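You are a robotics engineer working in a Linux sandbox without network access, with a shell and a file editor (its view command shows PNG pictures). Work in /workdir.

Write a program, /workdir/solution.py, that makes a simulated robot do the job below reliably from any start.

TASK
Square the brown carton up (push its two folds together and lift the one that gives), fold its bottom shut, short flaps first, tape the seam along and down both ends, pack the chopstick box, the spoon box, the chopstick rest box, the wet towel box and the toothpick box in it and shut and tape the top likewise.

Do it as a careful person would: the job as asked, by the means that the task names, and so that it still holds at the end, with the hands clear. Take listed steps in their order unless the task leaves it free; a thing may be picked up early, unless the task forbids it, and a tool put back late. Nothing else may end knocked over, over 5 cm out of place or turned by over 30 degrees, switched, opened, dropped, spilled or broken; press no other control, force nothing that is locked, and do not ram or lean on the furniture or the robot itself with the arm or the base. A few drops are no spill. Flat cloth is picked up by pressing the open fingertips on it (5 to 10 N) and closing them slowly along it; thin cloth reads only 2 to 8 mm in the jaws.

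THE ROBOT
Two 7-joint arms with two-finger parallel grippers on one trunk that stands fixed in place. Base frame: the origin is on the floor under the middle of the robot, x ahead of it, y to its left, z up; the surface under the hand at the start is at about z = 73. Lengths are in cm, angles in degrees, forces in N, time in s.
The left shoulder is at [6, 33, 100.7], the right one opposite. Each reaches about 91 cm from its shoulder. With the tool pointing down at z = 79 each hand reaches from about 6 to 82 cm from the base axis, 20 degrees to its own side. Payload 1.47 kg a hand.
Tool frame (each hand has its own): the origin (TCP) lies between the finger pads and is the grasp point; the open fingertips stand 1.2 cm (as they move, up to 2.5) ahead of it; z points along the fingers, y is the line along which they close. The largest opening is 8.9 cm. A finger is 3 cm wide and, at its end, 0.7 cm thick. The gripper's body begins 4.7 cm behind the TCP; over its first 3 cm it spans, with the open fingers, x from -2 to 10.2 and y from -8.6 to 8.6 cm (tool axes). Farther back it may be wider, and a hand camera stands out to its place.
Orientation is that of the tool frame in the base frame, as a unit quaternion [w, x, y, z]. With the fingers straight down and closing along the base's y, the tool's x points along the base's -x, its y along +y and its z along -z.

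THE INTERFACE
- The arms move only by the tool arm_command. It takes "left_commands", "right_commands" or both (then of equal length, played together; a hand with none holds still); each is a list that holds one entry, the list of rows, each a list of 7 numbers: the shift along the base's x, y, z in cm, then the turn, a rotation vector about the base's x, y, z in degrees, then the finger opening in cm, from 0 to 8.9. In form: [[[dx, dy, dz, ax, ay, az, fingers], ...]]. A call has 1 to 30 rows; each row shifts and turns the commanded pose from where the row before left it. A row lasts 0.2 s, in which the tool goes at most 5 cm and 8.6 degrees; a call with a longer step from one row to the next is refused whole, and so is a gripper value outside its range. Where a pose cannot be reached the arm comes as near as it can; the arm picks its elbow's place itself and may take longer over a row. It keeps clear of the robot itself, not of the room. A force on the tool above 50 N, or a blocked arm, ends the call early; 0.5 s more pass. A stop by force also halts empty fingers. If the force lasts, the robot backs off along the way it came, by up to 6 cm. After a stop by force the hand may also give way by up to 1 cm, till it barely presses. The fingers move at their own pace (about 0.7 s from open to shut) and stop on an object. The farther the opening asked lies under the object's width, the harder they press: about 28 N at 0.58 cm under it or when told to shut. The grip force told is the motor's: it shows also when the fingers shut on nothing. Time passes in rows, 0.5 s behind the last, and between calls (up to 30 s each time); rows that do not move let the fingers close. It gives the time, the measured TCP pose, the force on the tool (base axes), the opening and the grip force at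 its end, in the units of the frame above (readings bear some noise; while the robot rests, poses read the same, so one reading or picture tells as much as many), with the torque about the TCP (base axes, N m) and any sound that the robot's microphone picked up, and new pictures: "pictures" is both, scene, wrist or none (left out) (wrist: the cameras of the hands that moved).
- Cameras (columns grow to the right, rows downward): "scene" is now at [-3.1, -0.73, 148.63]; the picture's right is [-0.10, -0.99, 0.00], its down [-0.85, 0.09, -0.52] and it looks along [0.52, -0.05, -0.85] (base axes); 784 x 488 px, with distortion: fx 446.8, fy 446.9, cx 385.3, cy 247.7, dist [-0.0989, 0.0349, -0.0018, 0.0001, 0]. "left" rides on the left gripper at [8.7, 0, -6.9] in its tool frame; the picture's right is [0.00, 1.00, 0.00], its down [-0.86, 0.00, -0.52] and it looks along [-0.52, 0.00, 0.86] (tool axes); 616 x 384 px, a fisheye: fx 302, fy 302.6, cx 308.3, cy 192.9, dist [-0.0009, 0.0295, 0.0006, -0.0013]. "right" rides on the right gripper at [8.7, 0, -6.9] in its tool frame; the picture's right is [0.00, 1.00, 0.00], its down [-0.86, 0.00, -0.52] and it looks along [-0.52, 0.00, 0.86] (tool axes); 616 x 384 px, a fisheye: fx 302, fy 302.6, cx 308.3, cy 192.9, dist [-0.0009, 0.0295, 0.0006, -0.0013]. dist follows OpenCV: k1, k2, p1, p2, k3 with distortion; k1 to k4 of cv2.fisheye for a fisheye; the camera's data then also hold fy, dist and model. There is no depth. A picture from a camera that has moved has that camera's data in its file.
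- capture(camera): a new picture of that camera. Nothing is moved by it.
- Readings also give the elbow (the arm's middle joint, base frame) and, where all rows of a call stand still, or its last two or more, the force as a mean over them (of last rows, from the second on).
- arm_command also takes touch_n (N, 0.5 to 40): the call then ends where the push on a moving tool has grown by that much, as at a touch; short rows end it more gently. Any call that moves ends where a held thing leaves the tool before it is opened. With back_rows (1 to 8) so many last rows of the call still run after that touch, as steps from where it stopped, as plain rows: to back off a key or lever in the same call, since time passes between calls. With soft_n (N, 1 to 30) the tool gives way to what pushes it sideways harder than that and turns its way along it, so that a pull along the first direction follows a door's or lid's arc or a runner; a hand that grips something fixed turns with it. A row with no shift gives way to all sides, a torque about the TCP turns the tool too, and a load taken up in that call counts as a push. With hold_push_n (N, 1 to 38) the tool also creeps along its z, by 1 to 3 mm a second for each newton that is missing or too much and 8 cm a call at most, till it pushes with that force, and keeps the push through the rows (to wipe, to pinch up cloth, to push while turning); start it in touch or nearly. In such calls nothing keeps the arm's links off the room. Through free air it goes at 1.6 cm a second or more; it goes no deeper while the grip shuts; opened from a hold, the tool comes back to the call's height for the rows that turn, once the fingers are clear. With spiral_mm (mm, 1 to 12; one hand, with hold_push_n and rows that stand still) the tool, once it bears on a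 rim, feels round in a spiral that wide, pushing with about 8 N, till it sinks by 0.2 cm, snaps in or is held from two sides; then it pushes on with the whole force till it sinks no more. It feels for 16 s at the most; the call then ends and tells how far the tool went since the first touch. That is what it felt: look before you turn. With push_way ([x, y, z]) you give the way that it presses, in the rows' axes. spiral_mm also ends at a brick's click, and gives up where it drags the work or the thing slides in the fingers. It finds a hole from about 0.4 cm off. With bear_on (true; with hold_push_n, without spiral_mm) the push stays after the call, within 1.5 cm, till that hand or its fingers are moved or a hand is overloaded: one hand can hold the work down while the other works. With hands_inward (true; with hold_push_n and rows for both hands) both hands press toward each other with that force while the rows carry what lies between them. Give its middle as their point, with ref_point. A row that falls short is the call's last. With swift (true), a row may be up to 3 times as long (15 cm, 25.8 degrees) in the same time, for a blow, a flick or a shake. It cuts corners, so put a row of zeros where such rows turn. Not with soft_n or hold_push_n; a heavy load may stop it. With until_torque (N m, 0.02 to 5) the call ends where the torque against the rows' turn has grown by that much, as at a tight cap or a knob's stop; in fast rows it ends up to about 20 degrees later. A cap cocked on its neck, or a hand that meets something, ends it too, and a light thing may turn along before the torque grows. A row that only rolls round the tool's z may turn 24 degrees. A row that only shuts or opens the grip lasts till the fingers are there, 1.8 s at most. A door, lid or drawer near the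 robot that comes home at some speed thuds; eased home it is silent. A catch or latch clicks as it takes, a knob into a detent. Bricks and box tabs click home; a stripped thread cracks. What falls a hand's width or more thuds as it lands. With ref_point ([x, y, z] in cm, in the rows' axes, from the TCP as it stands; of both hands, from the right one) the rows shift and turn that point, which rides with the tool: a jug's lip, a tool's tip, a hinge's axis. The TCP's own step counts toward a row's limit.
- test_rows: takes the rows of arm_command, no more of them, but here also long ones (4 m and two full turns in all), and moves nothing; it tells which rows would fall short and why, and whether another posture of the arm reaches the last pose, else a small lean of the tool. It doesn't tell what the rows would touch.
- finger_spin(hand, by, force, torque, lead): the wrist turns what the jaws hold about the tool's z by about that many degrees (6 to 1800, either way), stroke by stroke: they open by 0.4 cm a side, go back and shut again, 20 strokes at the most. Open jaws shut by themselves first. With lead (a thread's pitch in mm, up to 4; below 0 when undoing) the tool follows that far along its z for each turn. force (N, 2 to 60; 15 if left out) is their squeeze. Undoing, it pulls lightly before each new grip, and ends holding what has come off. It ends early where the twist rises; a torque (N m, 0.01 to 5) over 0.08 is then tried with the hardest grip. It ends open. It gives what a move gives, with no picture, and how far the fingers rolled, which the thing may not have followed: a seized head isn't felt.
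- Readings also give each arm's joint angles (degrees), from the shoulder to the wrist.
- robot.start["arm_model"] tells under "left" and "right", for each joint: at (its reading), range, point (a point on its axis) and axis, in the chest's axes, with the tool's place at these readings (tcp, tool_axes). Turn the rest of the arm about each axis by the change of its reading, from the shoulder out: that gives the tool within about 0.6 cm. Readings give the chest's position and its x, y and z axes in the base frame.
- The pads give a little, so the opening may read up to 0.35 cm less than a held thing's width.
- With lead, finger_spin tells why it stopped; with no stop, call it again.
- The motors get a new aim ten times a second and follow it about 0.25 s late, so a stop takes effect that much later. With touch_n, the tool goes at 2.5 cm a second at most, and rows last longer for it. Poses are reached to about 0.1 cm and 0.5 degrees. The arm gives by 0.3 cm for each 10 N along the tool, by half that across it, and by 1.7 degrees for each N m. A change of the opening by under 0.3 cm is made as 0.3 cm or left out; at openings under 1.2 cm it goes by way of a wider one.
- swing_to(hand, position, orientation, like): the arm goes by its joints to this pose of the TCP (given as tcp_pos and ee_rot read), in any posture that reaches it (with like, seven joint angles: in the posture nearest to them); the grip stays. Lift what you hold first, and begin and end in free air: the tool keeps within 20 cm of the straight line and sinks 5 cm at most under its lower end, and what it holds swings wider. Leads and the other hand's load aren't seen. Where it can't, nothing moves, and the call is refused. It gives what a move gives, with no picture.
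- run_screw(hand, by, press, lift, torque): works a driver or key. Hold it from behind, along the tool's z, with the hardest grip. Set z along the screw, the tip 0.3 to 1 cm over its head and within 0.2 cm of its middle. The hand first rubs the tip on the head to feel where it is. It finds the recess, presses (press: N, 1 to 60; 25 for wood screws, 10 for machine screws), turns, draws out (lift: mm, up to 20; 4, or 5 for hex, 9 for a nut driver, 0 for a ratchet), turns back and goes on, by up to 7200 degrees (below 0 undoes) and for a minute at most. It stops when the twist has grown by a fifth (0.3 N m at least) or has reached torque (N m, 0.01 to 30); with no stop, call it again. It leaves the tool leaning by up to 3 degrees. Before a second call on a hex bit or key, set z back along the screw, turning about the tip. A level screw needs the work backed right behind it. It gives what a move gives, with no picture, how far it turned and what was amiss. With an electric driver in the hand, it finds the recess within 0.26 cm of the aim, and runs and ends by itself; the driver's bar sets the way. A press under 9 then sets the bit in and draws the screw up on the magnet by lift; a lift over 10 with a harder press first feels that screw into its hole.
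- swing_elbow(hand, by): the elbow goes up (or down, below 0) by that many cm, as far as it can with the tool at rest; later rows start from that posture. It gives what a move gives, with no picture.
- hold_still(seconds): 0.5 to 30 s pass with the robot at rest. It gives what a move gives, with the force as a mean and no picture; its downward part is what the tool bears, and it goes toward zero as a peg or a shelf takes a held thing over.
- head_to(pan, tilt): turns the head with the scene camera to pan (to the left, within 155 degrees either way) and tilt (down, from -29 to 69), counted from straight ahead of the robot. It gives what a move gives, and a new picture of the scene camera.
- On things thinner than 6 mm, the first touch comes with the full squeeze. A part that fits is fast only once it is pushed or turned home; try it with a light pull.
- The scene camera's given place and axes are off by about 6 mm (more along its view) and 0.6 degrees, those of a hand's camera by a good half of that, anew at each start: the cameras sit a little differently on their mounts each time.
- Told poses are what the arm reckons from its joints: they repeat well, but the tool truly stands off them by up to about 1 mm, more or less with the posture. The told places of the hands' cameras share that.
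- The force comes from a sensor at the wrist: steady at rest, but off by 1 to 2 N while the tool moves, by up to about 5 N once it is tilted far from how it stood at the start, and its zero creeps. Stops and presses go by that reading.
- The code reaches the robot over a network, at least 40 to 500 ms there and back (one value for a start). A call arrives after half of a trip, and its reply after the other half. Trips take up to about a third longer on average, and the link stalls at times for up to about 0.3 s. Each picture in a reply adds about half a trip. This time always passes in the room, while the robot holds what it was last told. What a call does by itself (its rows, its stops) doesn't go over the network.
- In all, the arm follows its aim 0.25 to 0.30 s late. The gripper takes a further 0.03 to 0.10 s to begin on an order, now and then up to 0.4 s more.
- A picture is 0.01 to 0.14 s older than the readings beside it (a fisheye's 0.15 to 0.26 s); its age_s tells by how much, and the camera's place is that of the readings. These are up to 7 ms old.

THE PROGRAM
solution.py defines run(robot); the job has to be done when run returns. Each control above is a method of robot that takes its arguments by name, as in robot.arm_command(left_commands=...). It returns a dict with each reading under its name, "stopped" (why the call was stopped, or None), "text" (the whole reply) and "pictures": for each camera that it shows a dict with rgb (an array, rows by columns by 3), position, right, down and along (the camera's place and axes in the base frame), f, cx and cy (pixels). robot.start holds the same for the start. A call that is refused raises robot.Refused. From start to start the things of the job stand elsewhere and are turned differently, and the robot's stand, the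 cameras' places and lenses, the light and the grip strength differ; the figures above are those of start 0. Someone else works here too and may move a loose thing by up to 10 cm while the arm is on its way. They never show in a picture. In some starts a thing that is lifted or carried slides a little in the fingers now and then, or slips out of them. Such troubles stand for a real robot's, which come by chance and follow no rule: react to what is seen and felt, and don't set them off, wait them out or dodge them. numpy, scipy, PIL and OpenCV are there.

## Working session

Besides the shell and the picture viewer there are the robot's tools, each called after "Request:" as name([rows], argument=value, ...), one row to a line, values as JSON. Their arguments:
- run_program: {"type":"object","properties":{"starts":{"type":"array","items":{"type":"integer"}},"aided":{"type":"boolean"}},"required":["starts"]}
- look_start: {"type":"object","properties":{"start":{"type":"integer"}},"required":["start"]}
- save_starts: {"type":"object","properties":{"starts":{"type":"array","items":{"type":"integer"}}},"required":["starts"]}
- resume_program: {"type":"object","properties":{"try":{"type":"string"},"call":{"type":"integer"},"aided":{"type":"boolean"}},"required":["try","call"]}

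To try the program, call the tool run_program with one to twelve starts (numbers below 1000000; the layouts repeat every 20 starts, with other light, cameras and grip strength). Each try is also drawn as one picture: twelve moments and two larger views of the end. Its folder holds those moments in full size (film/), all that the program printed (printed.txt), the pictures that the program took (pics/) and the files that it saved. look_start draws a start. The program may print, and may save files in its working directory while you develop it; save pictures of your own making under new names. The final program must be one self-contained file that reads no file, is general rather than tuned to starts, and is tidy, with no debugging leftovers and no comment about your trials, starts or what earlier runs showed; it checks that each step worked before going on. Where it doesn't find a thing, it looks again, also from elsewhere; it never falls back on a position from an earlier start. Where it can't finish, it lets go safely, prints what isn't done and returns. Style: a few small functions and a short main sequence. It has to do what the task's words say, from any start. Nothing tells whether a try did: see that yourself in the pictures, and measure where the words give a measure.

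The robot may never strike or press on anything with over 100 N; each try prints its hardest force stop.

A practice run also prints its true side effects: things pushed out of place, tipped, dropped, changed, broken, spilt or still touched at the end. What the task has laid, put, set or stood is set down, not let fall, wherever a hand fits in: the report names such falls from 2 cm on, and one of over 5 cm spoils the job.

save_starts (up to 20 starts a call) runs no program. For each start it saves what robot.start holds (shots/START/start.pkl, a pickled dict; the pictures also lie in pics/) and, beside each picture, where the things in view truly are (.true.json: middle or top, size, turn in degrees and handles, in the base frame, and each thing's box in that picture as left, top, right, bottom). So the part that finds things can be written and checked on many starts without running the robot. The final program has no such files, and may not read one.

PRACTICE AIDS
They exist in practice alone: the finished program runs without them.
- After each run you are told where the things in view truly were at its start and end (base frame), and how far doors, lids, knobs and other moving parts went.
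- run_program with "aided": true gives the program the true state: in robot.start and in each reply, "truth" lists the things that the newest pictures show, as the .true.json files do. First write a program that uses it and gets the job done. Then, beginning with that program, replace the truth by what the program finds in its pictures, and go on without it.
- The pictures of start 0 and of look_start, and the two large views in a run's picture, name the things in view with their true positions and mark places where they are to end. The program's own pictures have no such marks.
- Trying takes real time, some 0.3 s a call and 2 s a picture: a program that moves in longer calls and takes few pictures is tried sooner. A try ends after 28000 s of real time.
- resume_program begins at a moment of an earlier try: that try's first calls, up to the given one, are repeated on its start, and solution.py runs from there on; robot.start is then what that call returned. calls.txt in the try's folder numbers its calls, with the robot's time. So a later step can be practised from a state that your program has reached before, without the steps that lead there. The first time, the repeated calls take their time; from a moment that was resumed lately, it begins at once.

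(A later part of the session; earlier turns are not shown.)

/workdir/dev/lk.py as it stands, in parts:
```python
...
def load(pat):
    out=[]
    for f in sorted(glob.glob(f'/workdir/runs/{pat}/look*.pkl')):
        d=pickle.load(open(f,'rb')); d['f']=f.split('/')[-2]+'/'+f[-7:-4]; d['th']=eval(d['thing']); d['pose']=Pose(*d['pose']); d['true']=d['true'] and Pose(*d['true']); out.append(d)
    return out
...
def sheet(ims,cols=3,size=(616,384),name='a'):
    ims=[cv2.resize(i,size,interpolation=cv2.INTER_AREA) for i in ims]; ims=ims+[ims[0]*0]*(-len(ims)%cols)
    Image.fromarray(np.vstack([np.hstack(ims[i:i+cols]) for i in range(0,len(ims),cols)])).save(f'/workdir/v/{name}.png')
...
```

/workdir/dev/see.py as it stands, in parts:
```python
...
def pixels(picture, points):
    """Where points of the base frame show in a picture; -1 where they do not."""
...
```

```bash
cd /workdir; for s in 0 1 4; do echo "=== $s"; grep -v -E '^ *$|both|squeeze|swing|board |press|find |survey|bare|inspect' runs/037_start$s/printed.txt | awk '/ spot /{c++} c>=2' | cut -c1-175; done
```

```text
=== 0
  244 spot 0.92 on its back [ 39.5 -30.   73.8] 0 truth None
  273 angles W 90.0 - 90.0 B 90.0 90.0 90.3 90.3 T 0.0 - 0.3 3.1 [42.6, -0.2, 87.4] -90.0 90
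  304 grip 28.0 l[51.6  7.3 94.4]F[ 0 -1 20]w8.3 r[ 40.8 -30.   76.8]F[-2 -1  4]w2.2
  305 gun [ 3.9 -1.7  0.2] 0 T [-0.04, -0.11, -0.03] F [-1.1, 0.0, 0.4]
  318 gun [ 3.8 -1.8  0.1] 65 T [0.27, 0.02, 0.16] F [0.4, -1.3, -2.3]
      DROP 2
  321 gun [ 3.8 -1.7  0.2] 71 T [0.12, -0.04, 0.17] F [0.9, -1.5, -4.1]
  327 gun None None T [0.08, 0.1, 0.13] F [0.8, -1.2, 0.4]
seal: experiment: dropped
  327 angles W 90.0 90.0 90.0 B 90.0 90.0 90.3 90.3 T 0.0 - - 2.1 [42.7, -0.2, 87.4] -91.0 90
  329 STOP stopped in row 3 (left hand): the held thing left the tool; the commanded pose is now the 
  332 spot 0.17 upside down [ 69.5 -30.5  73.8] -172 truth None
  342 spot 0.25 upside down [ 51.  -19.   92.5] 156 truth None
  351 spot 0.19 upside down [ 51.5 -19.   92.5] 156 truth None
seal: the tape gun is not to be seen
  351 angles W 89.9 89.9 - B 87.5 87.5 52.2 52.2 T - - - - [42.3, -0.2, 87.4] -91.0 90
  356 spot 0.16 upside down [ 69.5 -30.5  73.8] -172 truth None
  364 spot 0.26 upside down [ 53.5 -19.   92.5] 152 truth None
  374 spot 0.17 upside down [ 54.  -19.5  92.5] 152 truth None
seal: the tape gun is not to be seen
  374 angles W 89.9 89.9 - B 87.5 87.5 52.2 52.2 T - - - - [42.3, -0.2, 87.4] -91.0 90
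  379 spot 0.17 upside down [ 69.5 -30.5  73.8] -172 truth None
  388 spot 0.19 upside down [ 51.  -18.   92.5] 152 truth None
  396 spot 0.18 upside down [ 51.  -18.   92.5] 152 truth None
seal: the tape gun is not to be seen
  396 angles W 89.9 89.9 - B 87.5 87.5 52.2 52.2 T - - - - [42.3, -0.2, 87.4] -91.0 90
  401 spot 0.16 upside down [ 69.5 -30.5  73.8] -172 truth None
  407 spot 0.3 upside down [ 51.5 -18.5  92.5] 152 truth None
  417 spot 0.21 upside down [ 51.5 -19.   92.5] 156 truth None
seal: the tape gun is not to be seen
  417 angles W 89.9 89.9 - B 87.5 87.5 52.2 52.2 T - - - - [42.3, -0.2, 87.4] -91.0 90
  421 spot 0.18 upside down [ 69.5 -30.5  73.8] -172 truth None
  428 spot 0.23 upside down [ 51.  -19.   92.5] 156 truth None
  438 spot 0.17 upside down [ 51.  -19.   92.5] 156 truth None
seal: the tape gun is not to be seen
  438 angles W 89.9 89.9 - B 87.5 87.5 52.2 52.2 T - - - - [42.3, -0.2, 87.4] -91.0 90
  442 spot 0.15 upside down [ 69.5 -30.5  73.8] -172 truth None
  451 spot 0.27 upside down [ 54.  -19.5  92.5] 152 truth None
  461 spot 0.17 upside down [ 54.  -19.5  92.5] 152 truth None
seal: the tape gun is not to be seen
  461 angles W 89.9 89.9 - B 87.5 87.5 52.2 52.2 T - - - - [42.3, -0.2, 87.4] -91.0 90
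  465 spot 0.18 upside down [ 69.5 -30.5  73.8] -172 truth None
  475 spot 0.19 upside down [ 51.  -18.   92.5] 152 truth None
  485 spot 0.18 upside down [ 51.  -18.   92.5] 152 truth None
seal: the tape gun is not to be seen
  485 angles W 89.9 89.9 - B 87.5 87.5 52.2 52.2 T - - - - [42.3, -0.2, 87.4] -91.0 90
Stopped, as seal failed 8 times. Not done: taping the bottom
=== 1
  267 spot 0.92 on its back [ 62.  -29.   73.8] 0 truth None
  295 angles W 89.8 - 90.2 B 90.0 90.0 90.3 90.3 T 0.0 - 0.3 3.0 [51.2, 0.3, 87.4] -91.0 90
  327 grip 28.0 l[59.9  7.4 94.2]F[ 0  0 17]w8.4 r[ 62.2 -30.2  76.8]F[-1  0  0]w2.2
  329 gun [ 3.8 -1.7  0.1] 0 T [-0.06, 0.07, -0.05] F [0.1, -0.1, -0.1]
  342 gun [ 3.8 -1.7  0.1] 65 T [0.22, -0.04, 0.03] F [-0.8, 0.6, -1.9]
      DROP 4
  349 gun [ 3.7 -1.8 -0. ] 89 T [0.17, -0.02, -0.05] F [-0.6, 0.6, -4.3]
  356 gun [13.5  8.  -0.3] 90 T [0.03, -0.03, -0.05] F [-0.5, 0.5, -0.2]
seal: experiment: dropped
  356 angles W 89.8 - 90.2 B 90.0 90.0 90.3 90.3 T 0.0 - 0.7 - [51.1, 0.4, 87.4] -91.0 90
  358 STOP stopped in row 3 (left hand): the held thing left the tool; the commanded pose is now the 
  361 spot 0.23 on its edge [92.  -4.5 73.8] 152 truth ([59.0, -3.7, 101.3], 86.0, 90)
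  371 spot 0.31 on its edge [56.5  8.  92.5] -152 truth ([59.0, -3.7, 101.3], 86.0, 90)
  382 spot 0.27 on its edge [46.  10.  92.5] -36 truth ([59.0, -3.7, 101.3], 86.0, 90)
seal: the right hand cannot reach its work
  382 angles W 89.8 89.8 - B 90.0 90.0 90.2 - T - - - - [50.9, 0.4, 87.4] -91.0 90
  387 spot 0.22 on its edge [92.5 -4.5 73.8] 152 truth ([59.0, -3.7, 101.3], 86.0, 90)
  398 spot 0.28 upside down [86.   2.5 73.8] 28 truth ([59.0, -3.7, 101.3], 86.0, 90)
  409 spot 0.27 upside down [86.   0.5 73.8] 36 truth ([59.0, -3.7, 101.3], 86.0, 90)
seal: the right hand cannot reach its work
  409 angles W 89.8 89.8 - B 90.0 90.0 90.2 - T - - - - [50.9, 0.4, 87.4] -91.0 90
  414 spot 0.24 on its edge [92.5 -4.5 73.8] 152 truth ([59.0, -3.7, 101.3], 86.0, 90)
  422 spot 0.3 on its edge [57.   8.  92.5] -152 truth ([59.0, -3.7, 101.3], 86.0, 90)
  433 spot 0.27 upside down [86.   0.5 73.8] 36 truth ([59.0, -3.7, 101.3], 86.0, 90)
seal: the right hand cannot reach its work
  433 angles W 89.8 89.8 - B 90.0 90.0 90.2 - T - - - - [50.9, 0.4, 87.4] -91.0 90
  438 spot 0.22 on its edge [91.5 -4.  73.8] 152 truth ([59.0, -3.7, 101.3], 86.0, 90)
  446 spot 0.27 upside down [86.   2.5 73.8] 28 truth ([59.0, -3.7, 101.3], 86.0, 90)
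  457 spot 0.27 upside down [86.   0.5 73.8] 36 truth ([59.0, -3.7, 101.3], 86.0, 90)
seal: the right hand cannot reach its work
  457 angles W 89.8 89.8 - B 90.0 90.0 90.2 - T - - - - [50.9, 0.4, 87.4] -91.0 90
  462 spot 0.22 on its edge [92.5 -4.5 73.8] 152 truth ([59.0, -3.7, 101.3], 86.0, 90)
  471 spot 0.3 on its edge [57.   8.  92.5] -152 truth ([59.0, -3.7, 101.3], 86.0, 90)
  483 spot 0.27 upside down [86.   0.5 73.8] 36 truth ([59.0, -3.7, 101.3], 86.0, 90)
seal: the right hand cannot reach its work
  483 angles W 89.8 89.8 - B 90.0 90.0 90.2 - T - - - - [50.9, 0.4, 87.4] -91.0 90
  488 spot 0.23 on its edge [92.5 -4.5 73.8] 152 truth ([59.0, -3.7, 101.3], 86.0, 90)
  497 spot 0.28 upside down [86.   2.5 73.8] 28 truth ([59.0, -3.7, 101.3], 86.0, 90)
  508 spot 0.27 upside down [86.   0.5 73.8] 36 truth ([59.0, -3.7, 101.3], 86.0, 90)
seal: the right hand cannot reach its work
  508 angles W 89.8 89.8 - B 90.0 90.0 90.2 - T - - - - [50.9, 0.4, 87.4] -91.0 90
  513 spot 0.23 on its edge [92.5 -4.5 73.8] 152 truth ([59.0, -3.7, 101.3], 86.0, 90)
  523 spot 0.3 on its edge [56.5  7.5 92.5] -152 truth ([59.0, -3.7, 101.3], 86.0, 90)
  535 spot 0.27 on its edge [67.  -9.  73.8] 104 truth ([59.0, -3.7, 101.3], 86.0, 90)
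  543 STOP stopped in row 13 (right hand): the force on the tool passed its limit at 50 N (the readin
seal: stopped in row 13 (right hand): the force on the tool passed its limit at 50 N (the readings are from after the stop); the commanded pose is now the measured one
  543 angles W 89.9 89.9 90.1 B 89.8 89.8 90.0 90.0 T - - 1.2 - [52.7, 0.2, 87.6] -91.0 91
Stopped, as seal failed 8 times. Not done: taping the bottom
=== 4
  212 spot 0.88 on its back [ 39.5 -35.5  73.8] 0 truth None
  234 angles W 89.9 - 90.1 B 90.0 90.0 90.3 90.3 T 0.0 - 0.6 2.8 [42.6, -0.5, 87.4] -90.0 90
  259 grip 20.9 l[51.5  7.1 94. ]F[ 0 -1 17]w8.6 r[ 40.1 -35.2  76.7]F[0 0 0]w2.2
  260 gun [ 3.8 -1.7  0. ] 0 T [-0.02, 0.24, -0.06] F [-0.7, -0.2, 0.8]
  272 gun [ 3.8 -1.7  0. ] 65 T [0.15, -0.26, 0.05] F [-1.4, 0.0, -2.0]
      DROP 2
  275 gun [ 3.8 -1.8  0.1] 81 T [-0.05, -0.41, 0.03] F [-1.2, -0.3, -6.4]
  280 gun [15.1  0.3  3.3] 84 T [0.07, -0.43, -0.05] F [-1.4, -2.5, 0.0]
      moved red tape gun [55.4, -23.3, 85.3] [51.2, -14.2, 76.7] 78.0 0
  290 STOP stopped in row 7 (right hand): the held thing left the tool; the commanded pose is now the
seal: stopped in row 7 (right hand): the held thing left the tool; the commanded pose is now the measured one
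  290 angles W 88.7 88.7 91.3 B 89.7 89.6 88.4 87.4 T 0.0 - - - [43.1, -0.3, 87.4] -88.0 90
  292 STOP stopped in row 4 (left hand): the held thing left the tool; the commanded pose is now the 
  294 spot 0.65 upside down [ 52.5 -15.5  73.8] 80 truth None
  302 spot 0.47 upside down [ 52.5 -15.   73.8] 88 truth None
  313 spot 0.37 upside down [ 52.5 -15.5  73.8] 84 truth None
seal: the handle is not in the jaws
  326 angles W - 89.9 90.1 B - 89.7 52.3 90.0 T - - 1.1 1.3 [44.2, -1.2, 87.6] -84.0 90
  328 spot 0.46 upside down [ 52.5 -14.5  73.8] 84 truth None
  338 spot 0.36 upside down [ 38.5 -10.5  92.5] 80 truth None
  348 spot 0.4 on its back [ 52.  -19.   73.8] 76 truth None
  371 grip 20.8 r[ 52.3 -17.4  76.7]F[1 1 1]w2.2
  372 gun [ 3.7 -1.8  0. ] 0 T [-0.04, -0.02, -0.16] F [1.1, 0.8, 0.4]
  381 gun [ 3.8 -1.7  0. ] 65 T [0.14, -0.27, -0.01] F [-1.2, 0.7, -2.8]
      moved red tape gun [55.8, -28.3, 88.3] [43.9, -33.4, 76.7] 0.0 0
  399 gun down 0.65 r[ 40.2 -35.1  77.4]F[-1  1 -1]w2.2
  404 spot 0.88 on its back [ 40.  -35.5  73.8] 0 truth None
  428 angles W 90.3 - 89.7 B 90.0 90.0 90.3 85.2 T 0.3 - -0.1 -0.1 [45.7, 1.2, 87.4] -85.0 91
  462 grip 21.1 l[54.3  9.5 94.1]F[ 0  0 15]w8.3 r[ 40.6 -35.1  76.8]F[1 0 0]w2.2
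  463 gun [ 3.7 -1.7  0.1] 0 T [-0.2, 0.17, 0.04] F [0.4, 0.9, 0.0]
  475 gun [ 3.9 -1.7  0.1] 65 T [0.18, -0.16, -0.06] F [-1.1, 1.0, -1.6]
      DROP 3
  478 gun [ 3.8 -1.7  0.1] 89 T [-0.01, -0.37, -0.11] F [-1.4, 0.6, -6.6]
  483 gun None None T [0.02, -0.37, -0.05] F [-1.6, 0.2, -2.6]
seal: experiment: dropped
  483 angles W 89.7 - 90.3 B 90.0 90.0 90.3 90.3 T -0.7 - -2.3 -0.1 [46.4, 1.3, 87.4] -85.0 91
  485 STOP stopped in row 4 (left hand): the held thing left the tool; the commanded pose is now the 
  487 spot 0.74 on its edge [ 64.  -21.   73.8] 148 truth None
  496 spot 0.66 upside down [ 54.  -19.   92.5] 128 truth ([58.1, -19.4, 82.5], 109.0, 90)
  503 spot 0.45 upside down [ 54.5 -19.   92.5] 128 truth None
seal: the handle is not in the jaws
  517 angles W - 89.9 90.1 B - 87.5 52.0 52.1 T - - -0.0 -0.1 [46.5, 1.1, 87.6] -85.0 93
  520 spot 0.74 on its edge [ 64.  -21.   73.8] 148 truth None
  530 spot 0.4 upside down [ 69.5 -22.5  73.8] 116 truth None
  538 spot 0.35 upside down [ 55.5 -19.   92.5] 124 truth ([58.1, -19.4, 82.5], 109.0, 90)
seal: the handle is not in the jaws
  554 angles W - 89.9 90.1 B - 87.5 52.0 52.1 T - - -0.0 -0.1 [46.5, 1.1, 87.6] -85.0 93
  556 spot 0.74 on its edge [ 64.  -21.   73.8] 148 truth None
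  565 spot 0.63 upside down [ 54.  -19.   92.5] 128 truth ([58.1, -19.4, 82.5], 109.0, 90)
  573 spot 0.45 upside down [ 54.5 -19.   92.5] 128 truth None
seal: the handle is not in the jaws
  587 angles W - 89.9 90.1 B - 87.5 52.0 52.1 T - - -0.0 -0.1 [46.5, 1.1, 87.6] -85.0 93
  591 spot 0.74 on its edge [ 64.  -21.   73.8] 148 truth None
  602 spot 0.4 upside down [ 69.5 -22.5  73.8] 116 truth None
  612 spot 0.34 upside down [ 62.5 -16.5  73.8] 52 truth ([58.1, -19.4, 82.5], 109.0, 90)
  624 STOP stopped in row 1 (right hand): the held thing left the tool; the commanded pose is now the
  626 STOP stopped in row 3 (right hand): the held thing left the tool; the commanded pose is now the
seal: stopped in row 3 (right hand): the held thing left the tool; the commanded pose is now the measured one
  626 angles W - 89.9 90.1 B - 87.4 - 51.7 T - - 0.0 -0.1 [46.6, 3.7, 87.6] -82.0 92
  627 STOP stopped in row 3 (right hand): the held thing left the tool; the commanded pose is now the
  638 spot 0.62 on its edge [ 63.5 -25.5  73.8] 120 truth None
  645 spot 0.46 on its edge [ 58.5 -25.5  73.8] 96 truth ([57.9, -21.5, 81.5], 85.0, 90)
  655 spot 0.31 upside down [ 66.5 -22.   73.8] 92 truth None
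seal: the handle is not in the jaws
  669 angles W - 89.9 90.1 B - 87.4 - 51.7 T - - 0.1 -0.1 [46.6, 4.0, 87.6] -82.0 93
Stopped, as seal failed 8 times. Not done: taping the bottom
```

```bash
cd /workdir; for s in 8 13 19; do echo "=== $s"; grep -v -E '^ *$|both|squeeze|swing|board |press|find |survey|bare|inspect|angles|roll ' runs/037_start$s/printed.txt | awk '/ spot /{c++} c>=2' | cut -c1-140 | head -60; done; ls runs/037_start0/pics | tail -5; ls runs/037_start0/film; cat dev/mont.py
```

```text
=== 8
  229 spot 0.85 on its back [ 35.  -28.5  73.8] 0 truth ([38.3, -26.5, 76.7], 0.0, 0)
  283 grip 28.0 l[47.1  7.4 94.3]F[ 0  0 19]w8.3 r[ 35.4 -28.2  76.8]F[0 0 0]w2.2
  284 gun [ 3.8 -1.7  0.1] 0 T [-0.02, -0.29, 0.03] F [-1.7, -0.1, -0.1]
  296 gun [ 3.7 -1.8  0.1] 65 T [0.27, 0.08, 0.02] F [0.4, -0.3, -1.1]
  305 STOP stopped in row 4 (left hand): the held thing left the tool; the commanded pose is now the 
      DROP 6
  310 gun [ 3.8 -1.7  0. ] 89 T [0.08, 0.0, 0.09] F [0.6, -0.4, -0.9]
  315 gun [ 4.  -1.7  0.1] 89 T [-0.15, -0.01, 0.08] F [0.8, -1.2, 0.1]
  317 STOP stopped in row 5 (right hand): the force on the tool passed its limit at 67 N (the reading
seal: stopped in row 5 (right hand): the force on the tool passed its limit at 67 N (the readings are from after the stop); the commanded po
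  322 STOP stopped in row 4 (right hand): the held thing left the tool; the commanded pose is now the
      moved chopstick box [38.5, -39.0, 75.3] [38.6, -41.0, 75.3] -10.0 0
      moved red tape gun [50.3, -17.4, 107.1] [44.5, -37.3, 79.0] 117.0 90
  324 spot 0.75 on its edge [ 48.  -42.   73.8] 116 truth ([44.5, -37.3, 79.0], 117.0, 90)
  333 spot 0.72 on its edge [ 47.5 -42.   73.8] 120 truth ([44.5, -37.3, 79.0], 117.0, 90)
  344 spot 0.72 on its edge [ 47.  -42.   73.8] 116 truth ([44.5, -37.3, 79.0], 117.0, 90)
      moved red tape gun [44.5, -37.3, 79.0] [52.4, -34.0, 76.7] 84.0 0
  359 toppled r[ 47.1 -33.   85.3]F[0 0 0]w0.0
  362 spot 0.77 on its back [ 55.  -39.   73.8] 84 truth None
  389 grip 28.1 r[ 53.7 -37.5  76.8]F[1 0 0]w2.2
  390 gun [ 3.9 -1.7  0.1] 0 T [0.17, -0.12, -0.15] F [1.1, -0.5, 0.6]
  398 gun [ 3.8 -1.7  0. ] 65 T [0.39, 0.2, 0.11] F [0.0, -1.1, 1.8]
      moved red tape gun [51.4, -28.3, 88.3] [38.9, -26.4, 76.7] 0.0 0
  417 gun down 0.0 r[ 35.1 -28.2  76.8]F[-1  0 -2]w2.2
  421 spot 0.86 on its back [ 36.  -28.5  73.8] 0 truth ([38.9, -26.4, 76.7], 0.0, 0)
  474 grip 27.8 l[46.3  7.7 94.5]F[-1  0 19]w8.3 r[ 35.8 -28.2  76.7]F[0 0 0]w2.2
  475 gun [ 3.7 -1.8  0. ] 0 T [0.26, -0.06, 0.02] F [-3.2, -2.0, 4.9]
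  487 gun [ 3.7 -1.7 -0. ] 65 T [0.21, 0.01, 0.07] F [0.1, -0.7, -2.0]
      DROP 2
  489 gun [ 3.8 -1.8 -0. ] 76 T [0.04, -0.02, 0.08] F [0.2, -0.8, -3.8]
  494 gun [13.3  0.5  3.1] 87 T [0.59, -0.16, 0.11] F [0.1, -2.0, 3.3]
      moved red tape gun [50.5, -23.7, 85.8] [44.8, -26.3, 76.9] 1.0 2
  512 gun down 0.37 l[46.1  7.8 93.8]F[0 1 4]w8.2 r[ 35.  -28.1  77.2]F[-1  0 -2]w2.2
seal: experiment: dropped
  519 spot 0.83 on its back [ 42.  -28.5  73.8] 0 truth None
  537 grip 28.1 r[ 41.6 -28.1  76.8]F[-2  0  1]w2.2
  538 gun [ 3.8 -1.8  0.1] 0 T [0.03, 0.24, 0.02] F [-1.7, -1.1, 2.5]
  550 gun [ 3.8 -1.7  0.1] 65 T [0.3, 0.1, 0.14] F [0.5, -1.5, -0.7]
      moved red tape gun [51.5, -28.4, 88.3] [38.9, -26.4, 76.7] 1.0 0
  569 gun down 0.05 r[ 35.2 -28.2  76.8]F[-1 -1 -2]w2.2
  573 spot 0.86 on its back [ 36.  -28.5  73.8] 0 truth ([38.9, -26.4, 76.7], 1.0, 0)
  639 grip 27.7 l[46.3 12.1 94.6]F[-1  0 17]w8.2 r[ 36.  -28.2  76.8]F[-1 -1  4]w2.2
  640 gun [ 3.7 -1.8  0.1] 0 T [-0.01, 0.16, -0.04] F [2.2, -1.1, 1.8]
  652 gun [ 3.7 -1.7  0. ] 65 T [0.2, 0.06, 0.1] F [0.3, -1.2, -1.6]
      DROP 3
  655 gun [ 3.7 -1.8 -0. ] 89 T [-0.04, 0.06, 0.09] F [0.6, -0.7, -3.7]
  661 gun None None T [0.0, 0.05, 0.1] F [0.5, -0.7, 0.3]
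seal: experiment: dropped
      moved red tape gun [47.7, -23.7, 97.4] [45.9, -30.5, 79.3] 80.0 90
  662 STOP stopped in row 3 (left hand): the held thing left the tool; the commanded pose is now the 
  664 spot 0.43 on its back [ 48.5 -34.5  73.8] 88 truth ([45.9, -30.5, 79.3], 80.0, 90)
  676 spot 0.28 on its edge [ 45.  -35.   73.8] 80 truth ([45.9, -30.5, 79.3], 80.0, 90)
  685 spot 0.37 on its edge [ 45.  -34.5  73.8] 80 truth ([45.9, -30.5, 79.3], 80.0, 90)
      moved red tape gun [45.9, -30.5, 79.3] [55.9, -34.7, 76.7] 58.0 4
  699 toppled r[ 50.3 -27.3  85.3]F[0 0 0]w0.0
  702 spot 0.7 on its back [ 56.5 -39.5  73.8] 60 truth None
  723 grip 28.2 r[ 55.6 -38.5  76.8]F[-1  1  1]w2.2
  724 gun [ 3.9 -1.8  0.2] 1 T [0.12, 0.04, 0.06] F [-0.8, 0.8, 0.7]
  733 gun [ 3.9 -1.8  0.1] 66 T [0.39, 0.12, 0.07] F [0.4, -1.0, 2.5]
      moved red tape gun [51.4, -28.4, 88.3] [39.0, -26.5, 76.7] 0.0 0
=== 13
  215 spot 0.91 on its back [ 41.  -42.5  73.8] 0 truth None
  261 grip 28.1 l[54.   1.1 94.4]F[-1 -1 19]w8.3 r[ 41.4 -43.   76.8]F[-1  0  2]w2.2
  262 gun [ 3.7 -1.8  0.1] 0 T [-0.09, 0.29, -0.01] F [1.1, -0.3, 0.0]
      DROP 0
  272 gun [ 3.8 -1.7  0. ] 34 T [-0.21, -0.05, -0.03] F [0.4, -0.1, -4.3]
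      moved red tape gun [53.7, -34.1, 84.5] [58.2, -38.4, 76.7] 104.0 0
  277 gun [4.  2.2 9.2] 0 T [0.01, 0.02, -0.01] F [0.1, 0.0, -0.1]
seal: experiment: dropped
  278 STOP stopped in row 4 (left hand): the held thing left the tool; the commanded pose is now the 
  281 spot 0.89 on its back [ 61.5 -41.5  73.8] 104 truth None
  304 grip 27.7 r[ 60.5 -41.   76.8]F[2 2 0]w2.2
  306 gun [ 3.7 -1.8  0.1] 0 T [0.2, 0.01, -0.02] F [1.6, 1.5, 0.8]
  312 gun [ 3.8 -1.7  0.4] 62 T [0.31, 0.0, -0.05] F [0.2, 0.2, -1.6]
      moved red tape gun [58.1, -34.4, 88.1] [45.2, -41.3, 76.7] 0.0 0
  331 gun down 0.5 r[ 41.3 -43.   77.3]F[ 0  0 -4]w2.2
  336 spot 0.1 upside down [ 19.5 -22.5  73.8] -76 truth None
  345 spot 0.18 on its back [ 41.5 -43.   73.8] 0 truth None
  353 spot 0.32 on its back [ 41.5 -43.   73.8] 0 truth None
  399 grip 28.3 l[54.   1.2 94.4]F[-1  0 18]w8.3 r[ 42.1 -43.   76.8]F[ 1 -2  0]w2.2
  400 gun [ 3.8 -1.8  0.1] 0 T [-0.07, 0.25, -0.04] F [1.3, -1.0, -0.3]
  413 gun [ 3.8 -1.6  0. ] 65 T [0.18, -0.13, -0.04] F [0.3, -0.2, -2.0]
      DROP 2
  415 gun [ 3.8 -1.7 -0. ] 73 T [0.08, -0.2, -0.06] F [0.5, 0.1, -4.5]
  420 gun None None T [0.05, -0.11, -0.03] F [0.2, 0.0, -0.5]
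seal: experiment: dropped
  421 STOP stopped in row 4 (left hand): the held thing left the tool; the commanded pose is now the 
  424 spot 0.35 upside down [ 71.5 -29.5  73.8] 152 truth None
  434 spot 0.56 on its edge [ 71.5 -32.   73.8] 164 truth None
  445 spot 0.61 on its edge [ 71.5 -32.   73.8] 160 truth None
      moved red tape gun [55.3, -34.4, 93.9] [72.5, -25.9, 75.9] 131.0 0
  460 toppled r[ 65.4 -25.4  85.2]F[0 0 0]w0.0
  463 spot 0.33 on its edge [ 65.5 -22.5  73.8] 144 truth None
  471 spot 0.27 upside down [ 71.5 -21.   73.8] 72 truth None
  480 spot 0.27 upside down [ 71.5 -21.   73.8] 72 truth None
      moved red tape gun [72.5, -25.9, 75.9] [71.1, -29.5, 75.9] 126.0 0
  497 STOP stopped in row 6 (right hand): the force on the tool passed its limit at 50 N (the reading
seal: stopped in row 6 (right hand): the force on the tool passed its limit at 50 N (the readings are from after the stop); the commanded po
  500 spot 0.45 on its edge [ 71.5 -31.   73.8] 152 truth None
  509 spot 0.31 upside down [ 71.5 -22.5  73.8] 76 truth None
  519 spot 0.4 upside down [ 71.5 -22.5  73.8] 76 truth None
seal: the handle is not in the jaws
      moved red tape gun [71.1, -29.5, 75.9] [74.2, -30.2, 75.9] 125.0 0
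  535 STOP stopped in row 3 (right hand): the held thing left the tool; the commanded pose is now the
  537 SHORT [ 30. -27. 119.] 42.83962067992666 0.3794573101859054 [6.4, 53.1, 3.0, 21.6, -2.4, 105.0, -68.3] t: 536.8
left_tcp_pos: [29.25, 22.76, 119.37]
left_ee_rot: [0.144, 0.731, 0.647, -0.162]
left_contact_force: [0.0, -0.3, -0.4]
left_torque: [0.02, 0.02, 0.0]
left_width: 7.87
left_finger_force: 0.0
left_elbow: [-8.68, 32.8, 126.59]
right_tcp_pos: [70.75, -24.91, 105.95]
right_ee_rot: [0.0, 0.788, 0.616, 0.003]
right_contact_force: [0
  537 spot 0.36 on its edge [ 67.5 -26.   73.8] 136 truth ([74.1, -30.2, 75.9], 126.0, 0)
  546 spot 0.28 on its edge [ 49.  -17.5  92.5] 148 truth None
  556 spot 0.24 upside down [ 71.5 -23.5  73.8] 80 truth None
seal: the tape gun is not to be seen
  560 spot 0.27 on its edge [ 67.5 -26.   73.8] 136 truth None
  566 spot 0.28 upside down [ 57.5 -22.5  92.5] 120 truth None
=== 19
  223 spot 0.93 on its back [ 36.5 -42.   73.8] 0 truth None
  275 grip 27.7 l[49.4  0.8 94.2]F[ 0  0 17]w8.4 r[ 37.1 -41.9  76.8]F[-4  1  6]w2.2
  276 gun [ 3.7 -1.8  0.1] 0 T [-0.05, -0.16, 0.09] F [-1.7, 0.2, -0.2]
      DROP 0
  283 gun [ 3.7 -1.8  0. ] 29 T [-0.34, 0.23, -0.05] F [1.5, 1.0, -3.8]
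      moved red tape gun [47.6, -32.7, 83.7] [48.4, -37.5, 77.5] 66.0 7
  290 gun [3.9 1.7 7.1] 7 T [-0.08, 0.2, -0.07] F [1.7, 0.9, 0.6]
seal: experiment: dropped
  292 STOP stopped in row 4 (left hand): the held thing left the tool; the commanded pose is now the 
  294 spot 0.51 on its back [ 49.5 -42.   73.8] 72 truth None
  303 spot 0.64 on its back [ 49.  -41.5  73.8] 72 truth ([48.4, -37.5, 77.5], 66.0, 7)
  314 spot 0.67 on its back [ 48.5 -41.5  73.8] 68 truth None
      moved red tape gun [48.4, -37.5, 77.5] [49.2, -34.7, 77.4] 67.0 6
  336 STOP stopped in row 10 (right hand): the held thing left the tool; the commanded pose is now th
  338 grip 27.8 r[ 48.7 -41.   76.8]F[0 2 0]w2.3
  340 gun [ 6.  -1.8 -0.6] 5 T [0.04, -0.11, 0.25] F [-0.6, 0.0, 0.0]
  347 gun [ 5.7 -1.7 -1.9] 57 T [1.08, -0.17, 0.24] F [-2.6, 0.4, 0.9]
      moved red tape gun [50.6, -33.5, 87.5] [42.7, -40.2, 78.2] 0.0 7
  367 gun down -0.43 r[ 37.  -41.9  76.4]F[ 0  0 -2]w2.2
  372 spot 0.92 on its back [ 39.5 -42.   73.8] 0 truth None
seal: the right hand cannot reach its work
  403 STOP stopped in row 4 (left hand): the held thing left the tool; the commanded pose is now the 
  405 spot 0.92 on its back [ 39.5 -42.   73.8] 0 truth None
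seal: the right hand cannot reach its work
  442 STOP stopped in row 4 (left hand): the held thing left the tool; the commanded pose is now the 
  444 spot 0.92 on its back [ 39.5 -42.   73.8] 0 truth None
seal: the right hand cannot reach its work
  488 STOP stopped in row 4 (left hand): the held thing left the tool; the commanded pose is now the 
  491 spot 0.92 on its back [ 39.5 -42.   73.8] 0 truth None
seal: the right hand cannot reach its work
  534 STOP stopped in row 4 (left hand): the held thing left the tool; the commanded pose is now the 
  536 spot 0.92 on its back [ 39.5 -42.   73.8] 0 truth None
seal: the right hand cannot reach its work
  581 STOP stopped in row 4 (left hand): the held thing left the tool; the commanded pose is now the 
  584 spot 0.92 on its back [ 39.5 -42.   73.8] 0 truth None
seal: the right hand cannot reach its work
  626 STOP stopped in row 4 (left hand): the held thing left the tool; the commanded pose is now the 
  629 spot 0.92 on its back [ 39.5 -42.   73.8] 0 truth None
seal: the right hand cannot reach its work
  670 STOP stopped in row 4 (left hand): the held thing left the tool; the commanded pose is now the 
Stopped, as seal failed 8 times. Not done: taping the bottom
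266_right.png
271_right.json
271_right.png
273_scene.json
273_scene.png
00_0s.png
01_36s.png
02_71s.png
03_118s.png
04_182s.png
05_220s.png
06_273s.png
07_332s.png
08_377s.png
09_419s.png
10_442s.png
11_490s.png
import sys
from PIL import Image, ImageDraw
def mont(out, files, cols=2, scale=1.0):
    ims=[Image.open(f).convert('RGB') for f in files]
    ims=[im.resize((int(im.width*scale),int(im.height*scale)),Image.LANCZOS) for im in ims]
    w=max(i.width for i in ims); h=max(i.height for i in ims)
    W=Image.new('RGB',(w*cols,h*((len(ims)+cols-1)//cols)))
    for j,im in enumerate(ims):
        ImageDraw.Draw(im).text((3,3),files[j].split('/')[-1],fill=(255,255,0))
        W.paste(im,((j%cols)*w,(j//cols)*h))
    W.save(out)
if __name__=='__main__':
    mont(sys.argv[1], sys.argv[4:], int(sys.argv[2]), float(sys.argv[3]))
```

```bash
cd /workdir; python3 dev/mont.py v/a.png 2 0.9 runs/037_start0/film/07_332s.png runs/037_start1/film/08*.png runs/037_start4/film/09*.png runs/037_start13/film/09*.png runs/037_start19/film/07*.png runs/037_start4/film/05*.png; python3 -c "
from PIL import Image; print(Image.open('/workdir/v/a.png').size)"
```

```text
(1152, 1080)
```

View /workdir/v/a.png

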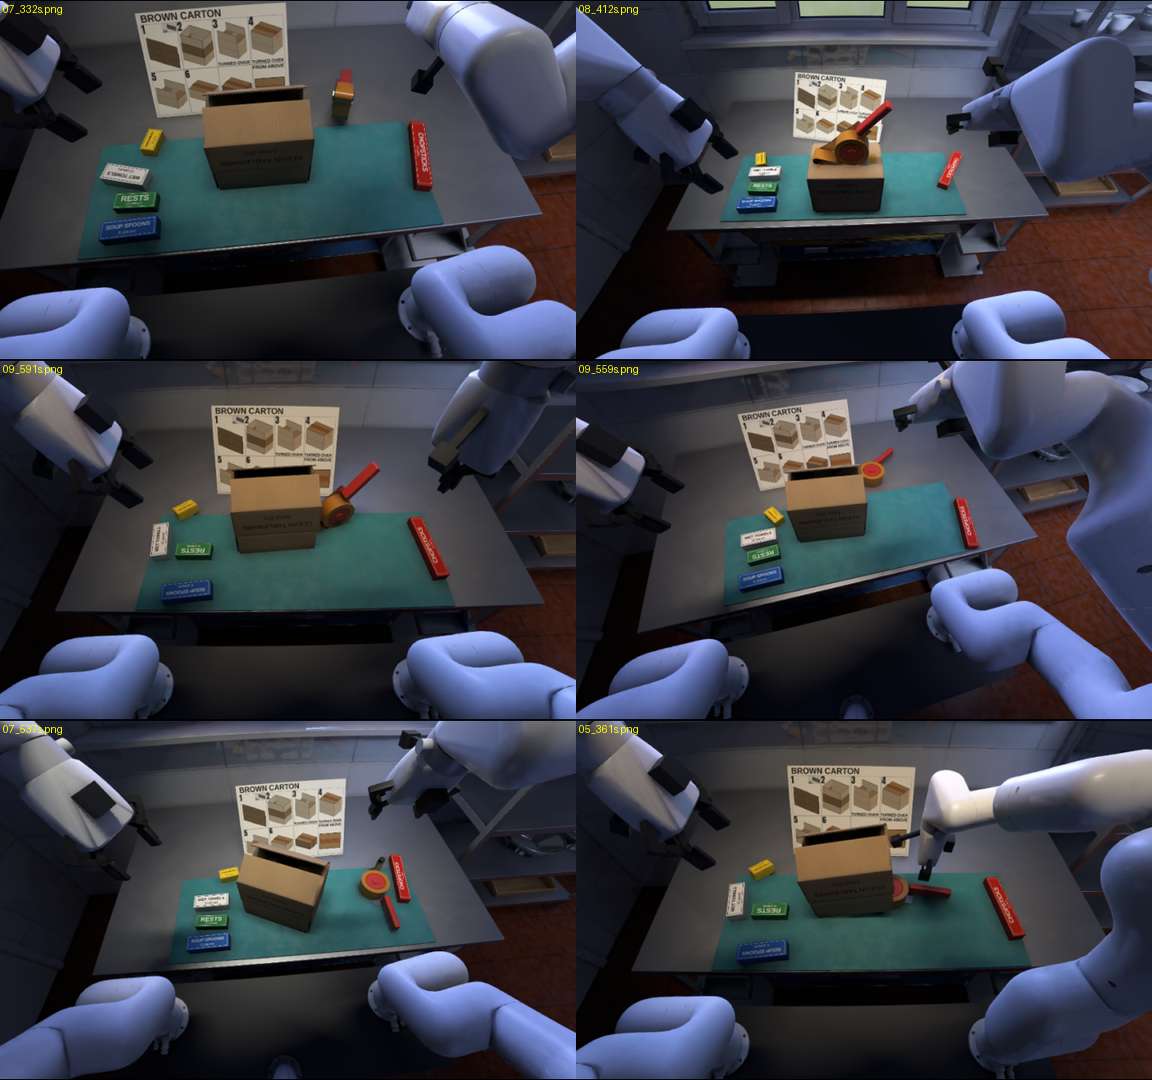

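```bash
cd /workdir; for f in runs/0[23][0-9]_start*/printed.txt; do n=$(grep -c -E 'STOP.*right hand\): the held thing left' $f); [ $n -gt 0 ] && { echo "== $f"; grep -B2 -E 'STOP.*right hand\): the held thing left' $f | cut -c1-130 | head -6; }; done 2>/dev/null | grep -v 037_ | head -90
```

```text
== runs/021_start0/printed.txt
8 [5.46 9.11 8.02] F [1.1, -1.2, -3.8] T 0.09 []
[]
  STOP stopped in row 13 (right hand): the held thing left the tool; the commanded pose is now the measured one
== runs/025_start0/printed.txt
   55 angles W 15.1 - 164.9 B 0.0 -0.0 0.1 0.0 T 0.0 - - 0.0 [43.8, 11.1, 74.0] -90.0 0
   62 both l[41.  18.9 76.5]F[ 0  1 -1]w0.0 r[40.6 -8.6 93. ]F[ 0 -3  0]w5.1
   69 STOP stopped in row 6 (right hand): the held thing left the tool; the commanded pose is now the
== runs/028_start0/printed.txt
   55 angles W 15.7 - 164.3 B 0.0 -0.0 0.1 0.0 T 0.0 - - 0.0 [43.7, 11.1, 74.0] -90.0 0
   62 both l[41.  18.8 76.5]F[0 1 0]w0.0 r[40.6 -8.7 92.9]F[ 0 -2  0]w5.1
   70 STOP stopped in row 11 (right hand): the held thing left the tool; the commanded pose is now th
   74 angles W - 135.0 45.0 B - -0.0 0.1 0.0 T - -0.0 0.0 0.0 [43.9, 5.2, 74.0] -90.0 0
   76 STOP stopped in row 3 (right hand): the held thing left the tool; the commanded pose is now the
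--
== runs/028_start6/printed.txt
   60 angles W 14.6 - 165.4 B 0.0 0.0 0.1 0.0 T 0.0 - - 0.0 [49.6, 22.2, 74.0] -91.0 0
   67 both l[46.6 29.9 76.6]F[-1  2 -2]w0.0 r[46.6  2.4 93. ]F[ 0 -3  0]w5.0
   74 STOP stopped in row 8 (right hand): the held thing left the tool; the commanded pose is now the
   78 angles W - 135.0 45.0 B - 0.0 0.1 0.0 T - -0.0 0.0 0.0 [49.7, 16.2, 74.0] -91.0 0
   79 STOP stopped in row 3 (right hand): the held thing left the tool; the commanded pose is now the
== runs/034_start0/printed.txt
   94 both l[41.4 25.4 76.5]F[0 0 0]w0.0 r[ 40.5 -17.   80.2]F[0 0 0]w0.0
  103 both l[41.3 20.5 76.6]F[0 1 1]w0.0 r[40.9 -7.1 92.9]F[ 0 -1  0]w5.0
  111 STOP stopped in row 10 (right hand): the held thing left the tool; the commanded pose is now th
== runs/034_start2/printed.txt
   96 both l[41.  13.  76.4]F[0 1 0]w0.0 r[ 41.3 -14.6  92.9]F[ 0 -2  0]w5.0
  106 held l[40.8 31.  98.5]F[0 0 0]w0.0 r[41.3 -0.9 87.7]F[-4 -8 15]w5.2
  117 STOP stopped in row 3 (right hand): the held thing left the tool; the commanded pose is now the
--
 1032 corner  l[51.  -3.8 86.7]F[-3  2 15]w0.0 r[51.  25.6 96.5]F[ 0  4 -1]w2.2
 1034 roll 5 [ 0.2 13.1 -2. ]  l[51.  -3.8 86.6]F[-2  0 14]w0.0 r[50.5 27.1 93.8]F[ 0 29 27]w2.6
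== runs/034_start3/printed.txt
   85 both l[46.6 20.5 76.4]F[0 0 0]w0.0 r[ 46.6 -22.1  80.3]F[0 0 0]w0.0
   94 both l[46.6 15.6 76.5]F[0 2 0]w0.0 r[ 46.5 -12.2  92.8]F[ 0 -1  1]w5.1
  104 STOP stopped in row 23 (right hand): the held thing left the tool; the commanded pose is now th
  104 held l[46.5 33.6 98.4]F[0 0 0]w0.0 r[46.7  1.8 87.7]F[-5 -5 14]w5.2
  115 STOP stopped in row 3 (right hand): the held thing left the tool; the commanded pose is now the
== runs/034_start6/printed.txt
  103 both l[47.6 35.8 76.5]F[0 0 0]w0.0 r[46.6 -6.7 80.2]F[0 0 0]w0.0
  112 both l[47.4 30.9 76.7]F[-1  2 -1]w0.0 r[46.8  3.3 93.1]F[ 0 -2  1]w5.1
  119 STOP stopped in row 13 (right hand): the held thing left the tool; the commanded pose is now th
  122 held l[47.9 48.8 98.6]F[ 0  0 -1]w0.0 r[47.2 17.2 87.7]F[-1 -5  9]w5.1
  133 STOP stopped in row 3 (right hand): the held thing left the tool; the commanded pose is now the
== runs/035_start0/printed.txt
   75 both l[40.6 24.6 76.4]F[0 0 0]w0.0 r[ 40.9 -17.9  80.3]F[0 0 0]w0.0
   84 both l[40.7 19.6 76.6]F[0 0 0]w0.0 r[40.9 -8.  92.9]F[ 1 -1  0]w5.0
   92 STOP stopped in row 6 (right hand): the held thing left the tool; the commanded pose is now the
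== runs/035_start2/printed.txt
   82 both l[40.8 13.2 76.5]F[0 1 0]w0.0 r[ 41.6 -14.3  92.8]F[ 0 -2  0]w5.0
   91 held l[40.2 31.2 98.5]F[0 0 0]w0.0 r[41.2 -0.7 87.7]F[ -6 -10  16]w5.3
  102 STOP stopped in row 3 (right hand): the held thing left the tool; the commanded pose is now the
== runs/035_start21/printed.txt
  293 grip 21.3 l[60.4  7.4 94.2]F[ 0  0 15]w8.5 r[ 62.5 -30.   76.8]F[-4 -1  3]w2.2
  299 gun [ 3.8 -1.8  0. ] 66 T [-0.09, -0.01, -0.06] F [2.0, -0.3, -1.1]
  307 STOP stopped in row 9 (right hand): the held thing left the tool; the commanded pose is now the
== runs/035_start26/printed.txt
   89 both l[46.5 29.8 76.6]F[0 1 0]w0.0 r[46.4  2.2 93. ]F[ 1 -2  0]w5.0
   99 held l[46.5 47.8 98.5]F[0 0 0]w0.0 r[46.5 16.  87.7]F[-2 -6  9]w5.1
  110 STOP stopped in row 3 (right hand): the held thing left the tool; the commanded pose is now the
== runs/035_start28/printed.txt
   68 both l[34.6 26.4 76.4]F[0 1 0]w0.0 r[ 35.3 -16.   80.2]F[0 0 0]w0.0
   77 both l[34.8 21.6 76.6]F[0 2 0]w0.0 r[35.  -6.1 92.9]F[ 0 -2  0]w5.1
   85 STOP stopped in row 15 (right hand): the held thing left the tool; the commanded pose is now th
   87 held l[34.5 39.5 98.5]F[0 0 0]w0.0 r[35.1  7.7 87.7]F[-2 -8 14]w5.1
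   98 STOP stopped in row 3 (right hand): the held thing left the tool; the commanded pose is now the
== runs/035_start29/printed.txt
  258 grip 22.3 l[49.6  8.8 93.9]F[ 2  0 13]w8.5 r[ 36.5 -31.3  76.8]F[0 0 1]w2.2
  262 gun [ 3.8 -1.7  0. ] 66 T [-0.13, -0.08, -0.01] F [-0.9, 0.0, -1.9]
  264 STOP stopped in row 5 (right hand): the held thing left the tool; the commanded pose is now the
== runs/035_start31/printed.txt
   81 both l[36.8 31.  76.4]F[0 0 0]w0.0 r[ 37.6 -11.4  80.2]F[0 0 0]w0.0
   91 both l[36.9 26.1 76.4]F[-1  2  0]w0.0 r[37.2 -1.4 92.9]F[ 0 -2  1]w5.1
   99 STOP stopped in row 15 (right hand): the held thing left the tool; the commanded pose is now th
  102 held l[36.5 44.1 98.4]F[0 0 0]w0.0 r[37.3 12.3 87.6]F[-2 -6 11]w5.1
  113 STOP stopped in row 3 (right hand): the held thing left the tool; the commanded pose is now the
== runs/035_start33/printed.txt
  141 both l[41.9 11.6 76.5]F[0 0 0]w0.0 r[ 41.5 -30.7  80.2]F[ 0 -1  0]w0.0
  150 both l[42.   6.7 76.6]F[1 2 0]w0.0 r[ 41.6 -20.9  92.9]F[ 0 -2  1]w5.0
  158 STOP stopped in row 11 (right hand): the held thing left the tool; the commanded pose is now th
  161 held l[42.  24.7 98.6]F[0 0 0]w0.0 r[41.9 -7.3 87.7]F[ -6 -10  17]w5.2
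  172 STOP stopped in row 3 (right hand): the held thing left the tool; the commanded pose is now the
--
== runs/035_start36/printed.txt
   66 both l[36.2 23.  76.4]F[0 1 0]w0.0 r[ 36.1 -19.4  80.2]F[0 0 0]w0.0
   75 both l[36.3 18.1 76.5]F[0 2 0]w0.0 r[36.2 -9.5 92.9]F[ 0 -2  0]w5.0
   83 STOP stopped in row 15 (right hand): the held thing left the tool; the commanded pose is now th
   86 held l[36.3 36.1 98.5]F[0 0 0]w0.0 r[36.4  4.2 87.7]F[-2 -8 15]w5.2
   96 STOP stopped in row 3 (right hand): the held thing left the tool; the commanded pose is now the
== runs/035_start37/printed.txt
```

```bash
cd /workdir; grep -v -E '^ *$|both|squeeze|board |inspect' runs/037_start19/printed.txt | awk '$1>=280 && $1<=410' | cut -c1-170; ls runs/037_start1/spot* | head -3; cat dev/lk.py
```

```text
  283 gun [ 3.7 -1.8  0. ] 29 T [-0.34, 0.23, -0.05] F [1.5, 1.0, -3.8]
  290 gun [3.9 1.7 7.1] 7 T [-0.08, 0.2, -0.07] F [1.7, 0.9, 0.6]
  290 angles W 89.9 89.9 90.1 B 90.0 90.0 90.3 90.3 T 0.0 - - - [39.7, -5.4, 87.4] -98.0 90
  292 STOP stopped in row 4 (left hand): the held thing left the tool; the commanded pose is now the 
  294 spot 0.51 on its back [ 49.5 -42.   73.8] 72 truth None
  294 swing right 8.6 [ -1. -56.   9. 138.   3.  56.   6.]
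  303 spot 0.64 on its back [ 49.  -41.5  73.8] 72 truth ([48.4, -37.5, 77.5], 66.0, 7)
  303 swing right 4.4 [  6. -40.   4. 114.   2. 101.  10.]
  314 spot 0.67 on its back [ 48.5 -41.5  73.8] 68 truth None
  314 swing right 12.6 [-14. -45.   7. 120.  27.  97. -71.]
  324 survey GUN [ 48.3 -41.8] 67.0 q 0.61 err [0.  0.1 1. ]
  327 bare tape gun 0.0
  336 STOP stopped in row 10 (right hand): the held thing left the tool; the commanded pose is now th
  338 grip 27.8 r[ 48.7 -41.   76.8]F[0 2 0]w2.3
  340 gun [ 6.  -1.8 -0.6] 5 T [0.04, -0.11, 0.25] F [-0.6, 0.0, 0.0]
  347 gun [ 5.7 -1.7 -1.9] 57 T [1.08, -0.17, 0.24] F [-2.6, 0.4, 0.9]
  367 gun down -0.43 r[ 37.  -41.9  76.4]F[ 0  0 -2]w2.2
  372 spot 0.92 on its back [ 39.5 -42.   73.8] 0 truth None
  372 find HALF_SHUT [45.  -5.5] -27.2 q 0.39 err [ 2.2 -0.6 -1.2]
  372 swing right 4.5 [  8. -48.   4. 125.  -2.  80.  12.]
  378 survey HALF_SHUT [42.8 -4.8] -25.7 q 0.74 err [0.  0.1 0.3]
  381 swing left 6.0 [ -0. -36.  -1. 113.  24. 113.  71.]
  393 press left 22 [20.7  2. ]
  393 angles W 89.9 - 90.1 B 90.0 90.0 90.3 90.3 T 0.0 - -1.2 2.3 [35.4, -1.2, 87.4] -116.0 90
  393 find HALF_SHUT [43.8 -5.3] -25.7 q 0.48 err [ 0.6 -0.3  0.3]
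  393 swing right 4.2 [  8. -48.   4. 125.  -2.  80.  12.]
  398 survey HALF_SHUT [43.3 -5. ] -25.8 q 0.74 err [-0.   0.   0.2]
  401 swing right inf None
  401 angles W 89.8 - 90.2 B 90.0 90.0 90.3 90.3 T 0.0 - -1.2 2.2 [35.5, -1.2, 87.4] -116.0 90
  403 STOP stopped in row 4 (left hand): the held thing left the tool; the commanded pose is now the 
  405 spot 0.92 on its back [ 39.5 -42.   73.8] 0 truth None
  405 find HALF_SHUT [45.5 -5.5] -27.2 q 0.40 err [ 2.6 -0.7 -1.2]
  405 swing right 5.3 [  8. -40.   4. 114.   2. 101.  11.]
runs/037_start1/spot002.pkl
runs/037_start1/spot012.pkl
runs/037_start1/spot018.pkl
import sys,pickle,glob,time
exec(open('/workdir/dev/base.py').read()+open('/workdir/dev/see.py').read())
GUNS=[GUN]*4
np.set_printoptions(precision=1,suppress=True,linewidth=200)
from PIL import Image
def load(pat):
    out=[]
    for f in sorted(glob.glob(f'/workdir/runs/{pat}/look*.pkl')):
        d=pickle.load(open(f,'rb')); d['f']=f.split('/')[-2]+'/'+f[-7:-4]; d['th']=eval(d['thing']); d['pose']=Pose(*d['pose']); d['true']=d['true'] and Pose(*d['true']); out.append(d)
    return out
def draw(pic,th,poses,im=None):
    im=np.uint8(np.clip(pic['rgb'],0,255)) if im is None else im
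    for p,col in zip(poses,((0,255,0),(255,0,255),(0,255,255))):
        if p is None: continue
        for part in th.parts:
            P=p.place+part@rot(Z,p.yaw).T; P=np.concatenate([P[:,None]*t+P[None]*(1-t) for t in np.linspace(0,1,9)]).reshape(-1,3)
            u=pixels(pic,P); u=u[(u!=-1).all(1)]
            if len(u): cv2.polylines(im,[np.int32(cv2.convexHull(u)*16)],True,col,1,cv2.LINE_AA,4)
    return im
def sheet(ims,cols=3,size=(616,384),name='a'):
    ims=[cv2.resize(i,size,interpolation=cv2.INTER_AREA) for i in ims]; ims=ims+[ims[0]*0]*(-len(ims)%cols)
    Image.fromarray(np.vstack([np.hstack(ims[i:i+cols]) for i in range(0,len(ims),cols)])).save(f'/workdir/v/{name}.png')
def err(p,t): return np.r_[(p.place-t.place)[:2],(p.yaw-t.yaw+90)%180-90]
```

```bash
cd /workdir; cat > /tmp/sp.py <<'EOF'
exec(open('/workdir/dev/lk.py').read())
def spots(pat):
    out=[]
    for f in sorted(glob.glob(f'/workdir/runs/{pat}/spot*.pkl')):
        d=pickle.load(open(f,'rb')); d['f']=f.split('/')[-2]+'/'+f[-7:-4]; out.append(d)
    return out
def crop(pic,p,r=20,n=300):
    u=pixels(pic,np.array([p],float))[0]; s=r*pic['f']/np.linalg.norm(np.array(p)-pic['position'])
    M=np.float32([[n/2/s,0,n/2-u[0]*n/2/s],[0,n/2/s,n/2-u[1]*n/2/s]])
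    return cv2.warpAffine(np.uint8(np.clip(pic['rgb'],0,255)),M,(n,n),flags=cv2.INTER_CUBIC)
EOF
cat > /tmp/a.py <<'EOF'
exec(open('/tmp/sp.py').read())
ims=[]
for s,k,p in (('8',1,(45.9,-30.5,79.3)),('1',0,(59,-3.7,101.3)),('0',0,(68,-22,82)),('4',1,(58.1,-19.4,82.5))):
    D=[d for d in spots('037_start'+s) if len(d['pictures'])==3]
    print(s,[(d['f'][-3:],d['truth'] and d['truth']['centre']) for d in D][:6])
    ims+=[crop(q,p) for q in D[k]['pictures']]
sheet(ims,3,(300,300))
EOF
python3 /tmp/a.py
```

```text
8 [('021', [44.5, -37.3, 79.0]), ('045', [45.9, -30.5, 79.3])]
1 [('020', [59.0, -3.7, 101.3]), ('023', [59.0, -3.7, 101.3]), ('026', [59.0, -3.7, 101.3]), ('029', [59.0, -3.7, 101.3]), ('032', [59.0, -3.7, 101.3]), ('035', [59.0, -3.7, 101.3])]
0 [('019', None), ('022', None), ('025', None), ('028', None), ('031', None), ('034', None)]
4 [('019', None), ('022', None), ('035', None), ('038', [58.1, -19.4, 82.5]), ('041', None), ('044', [58.1, -19.4, 82.5])]
```

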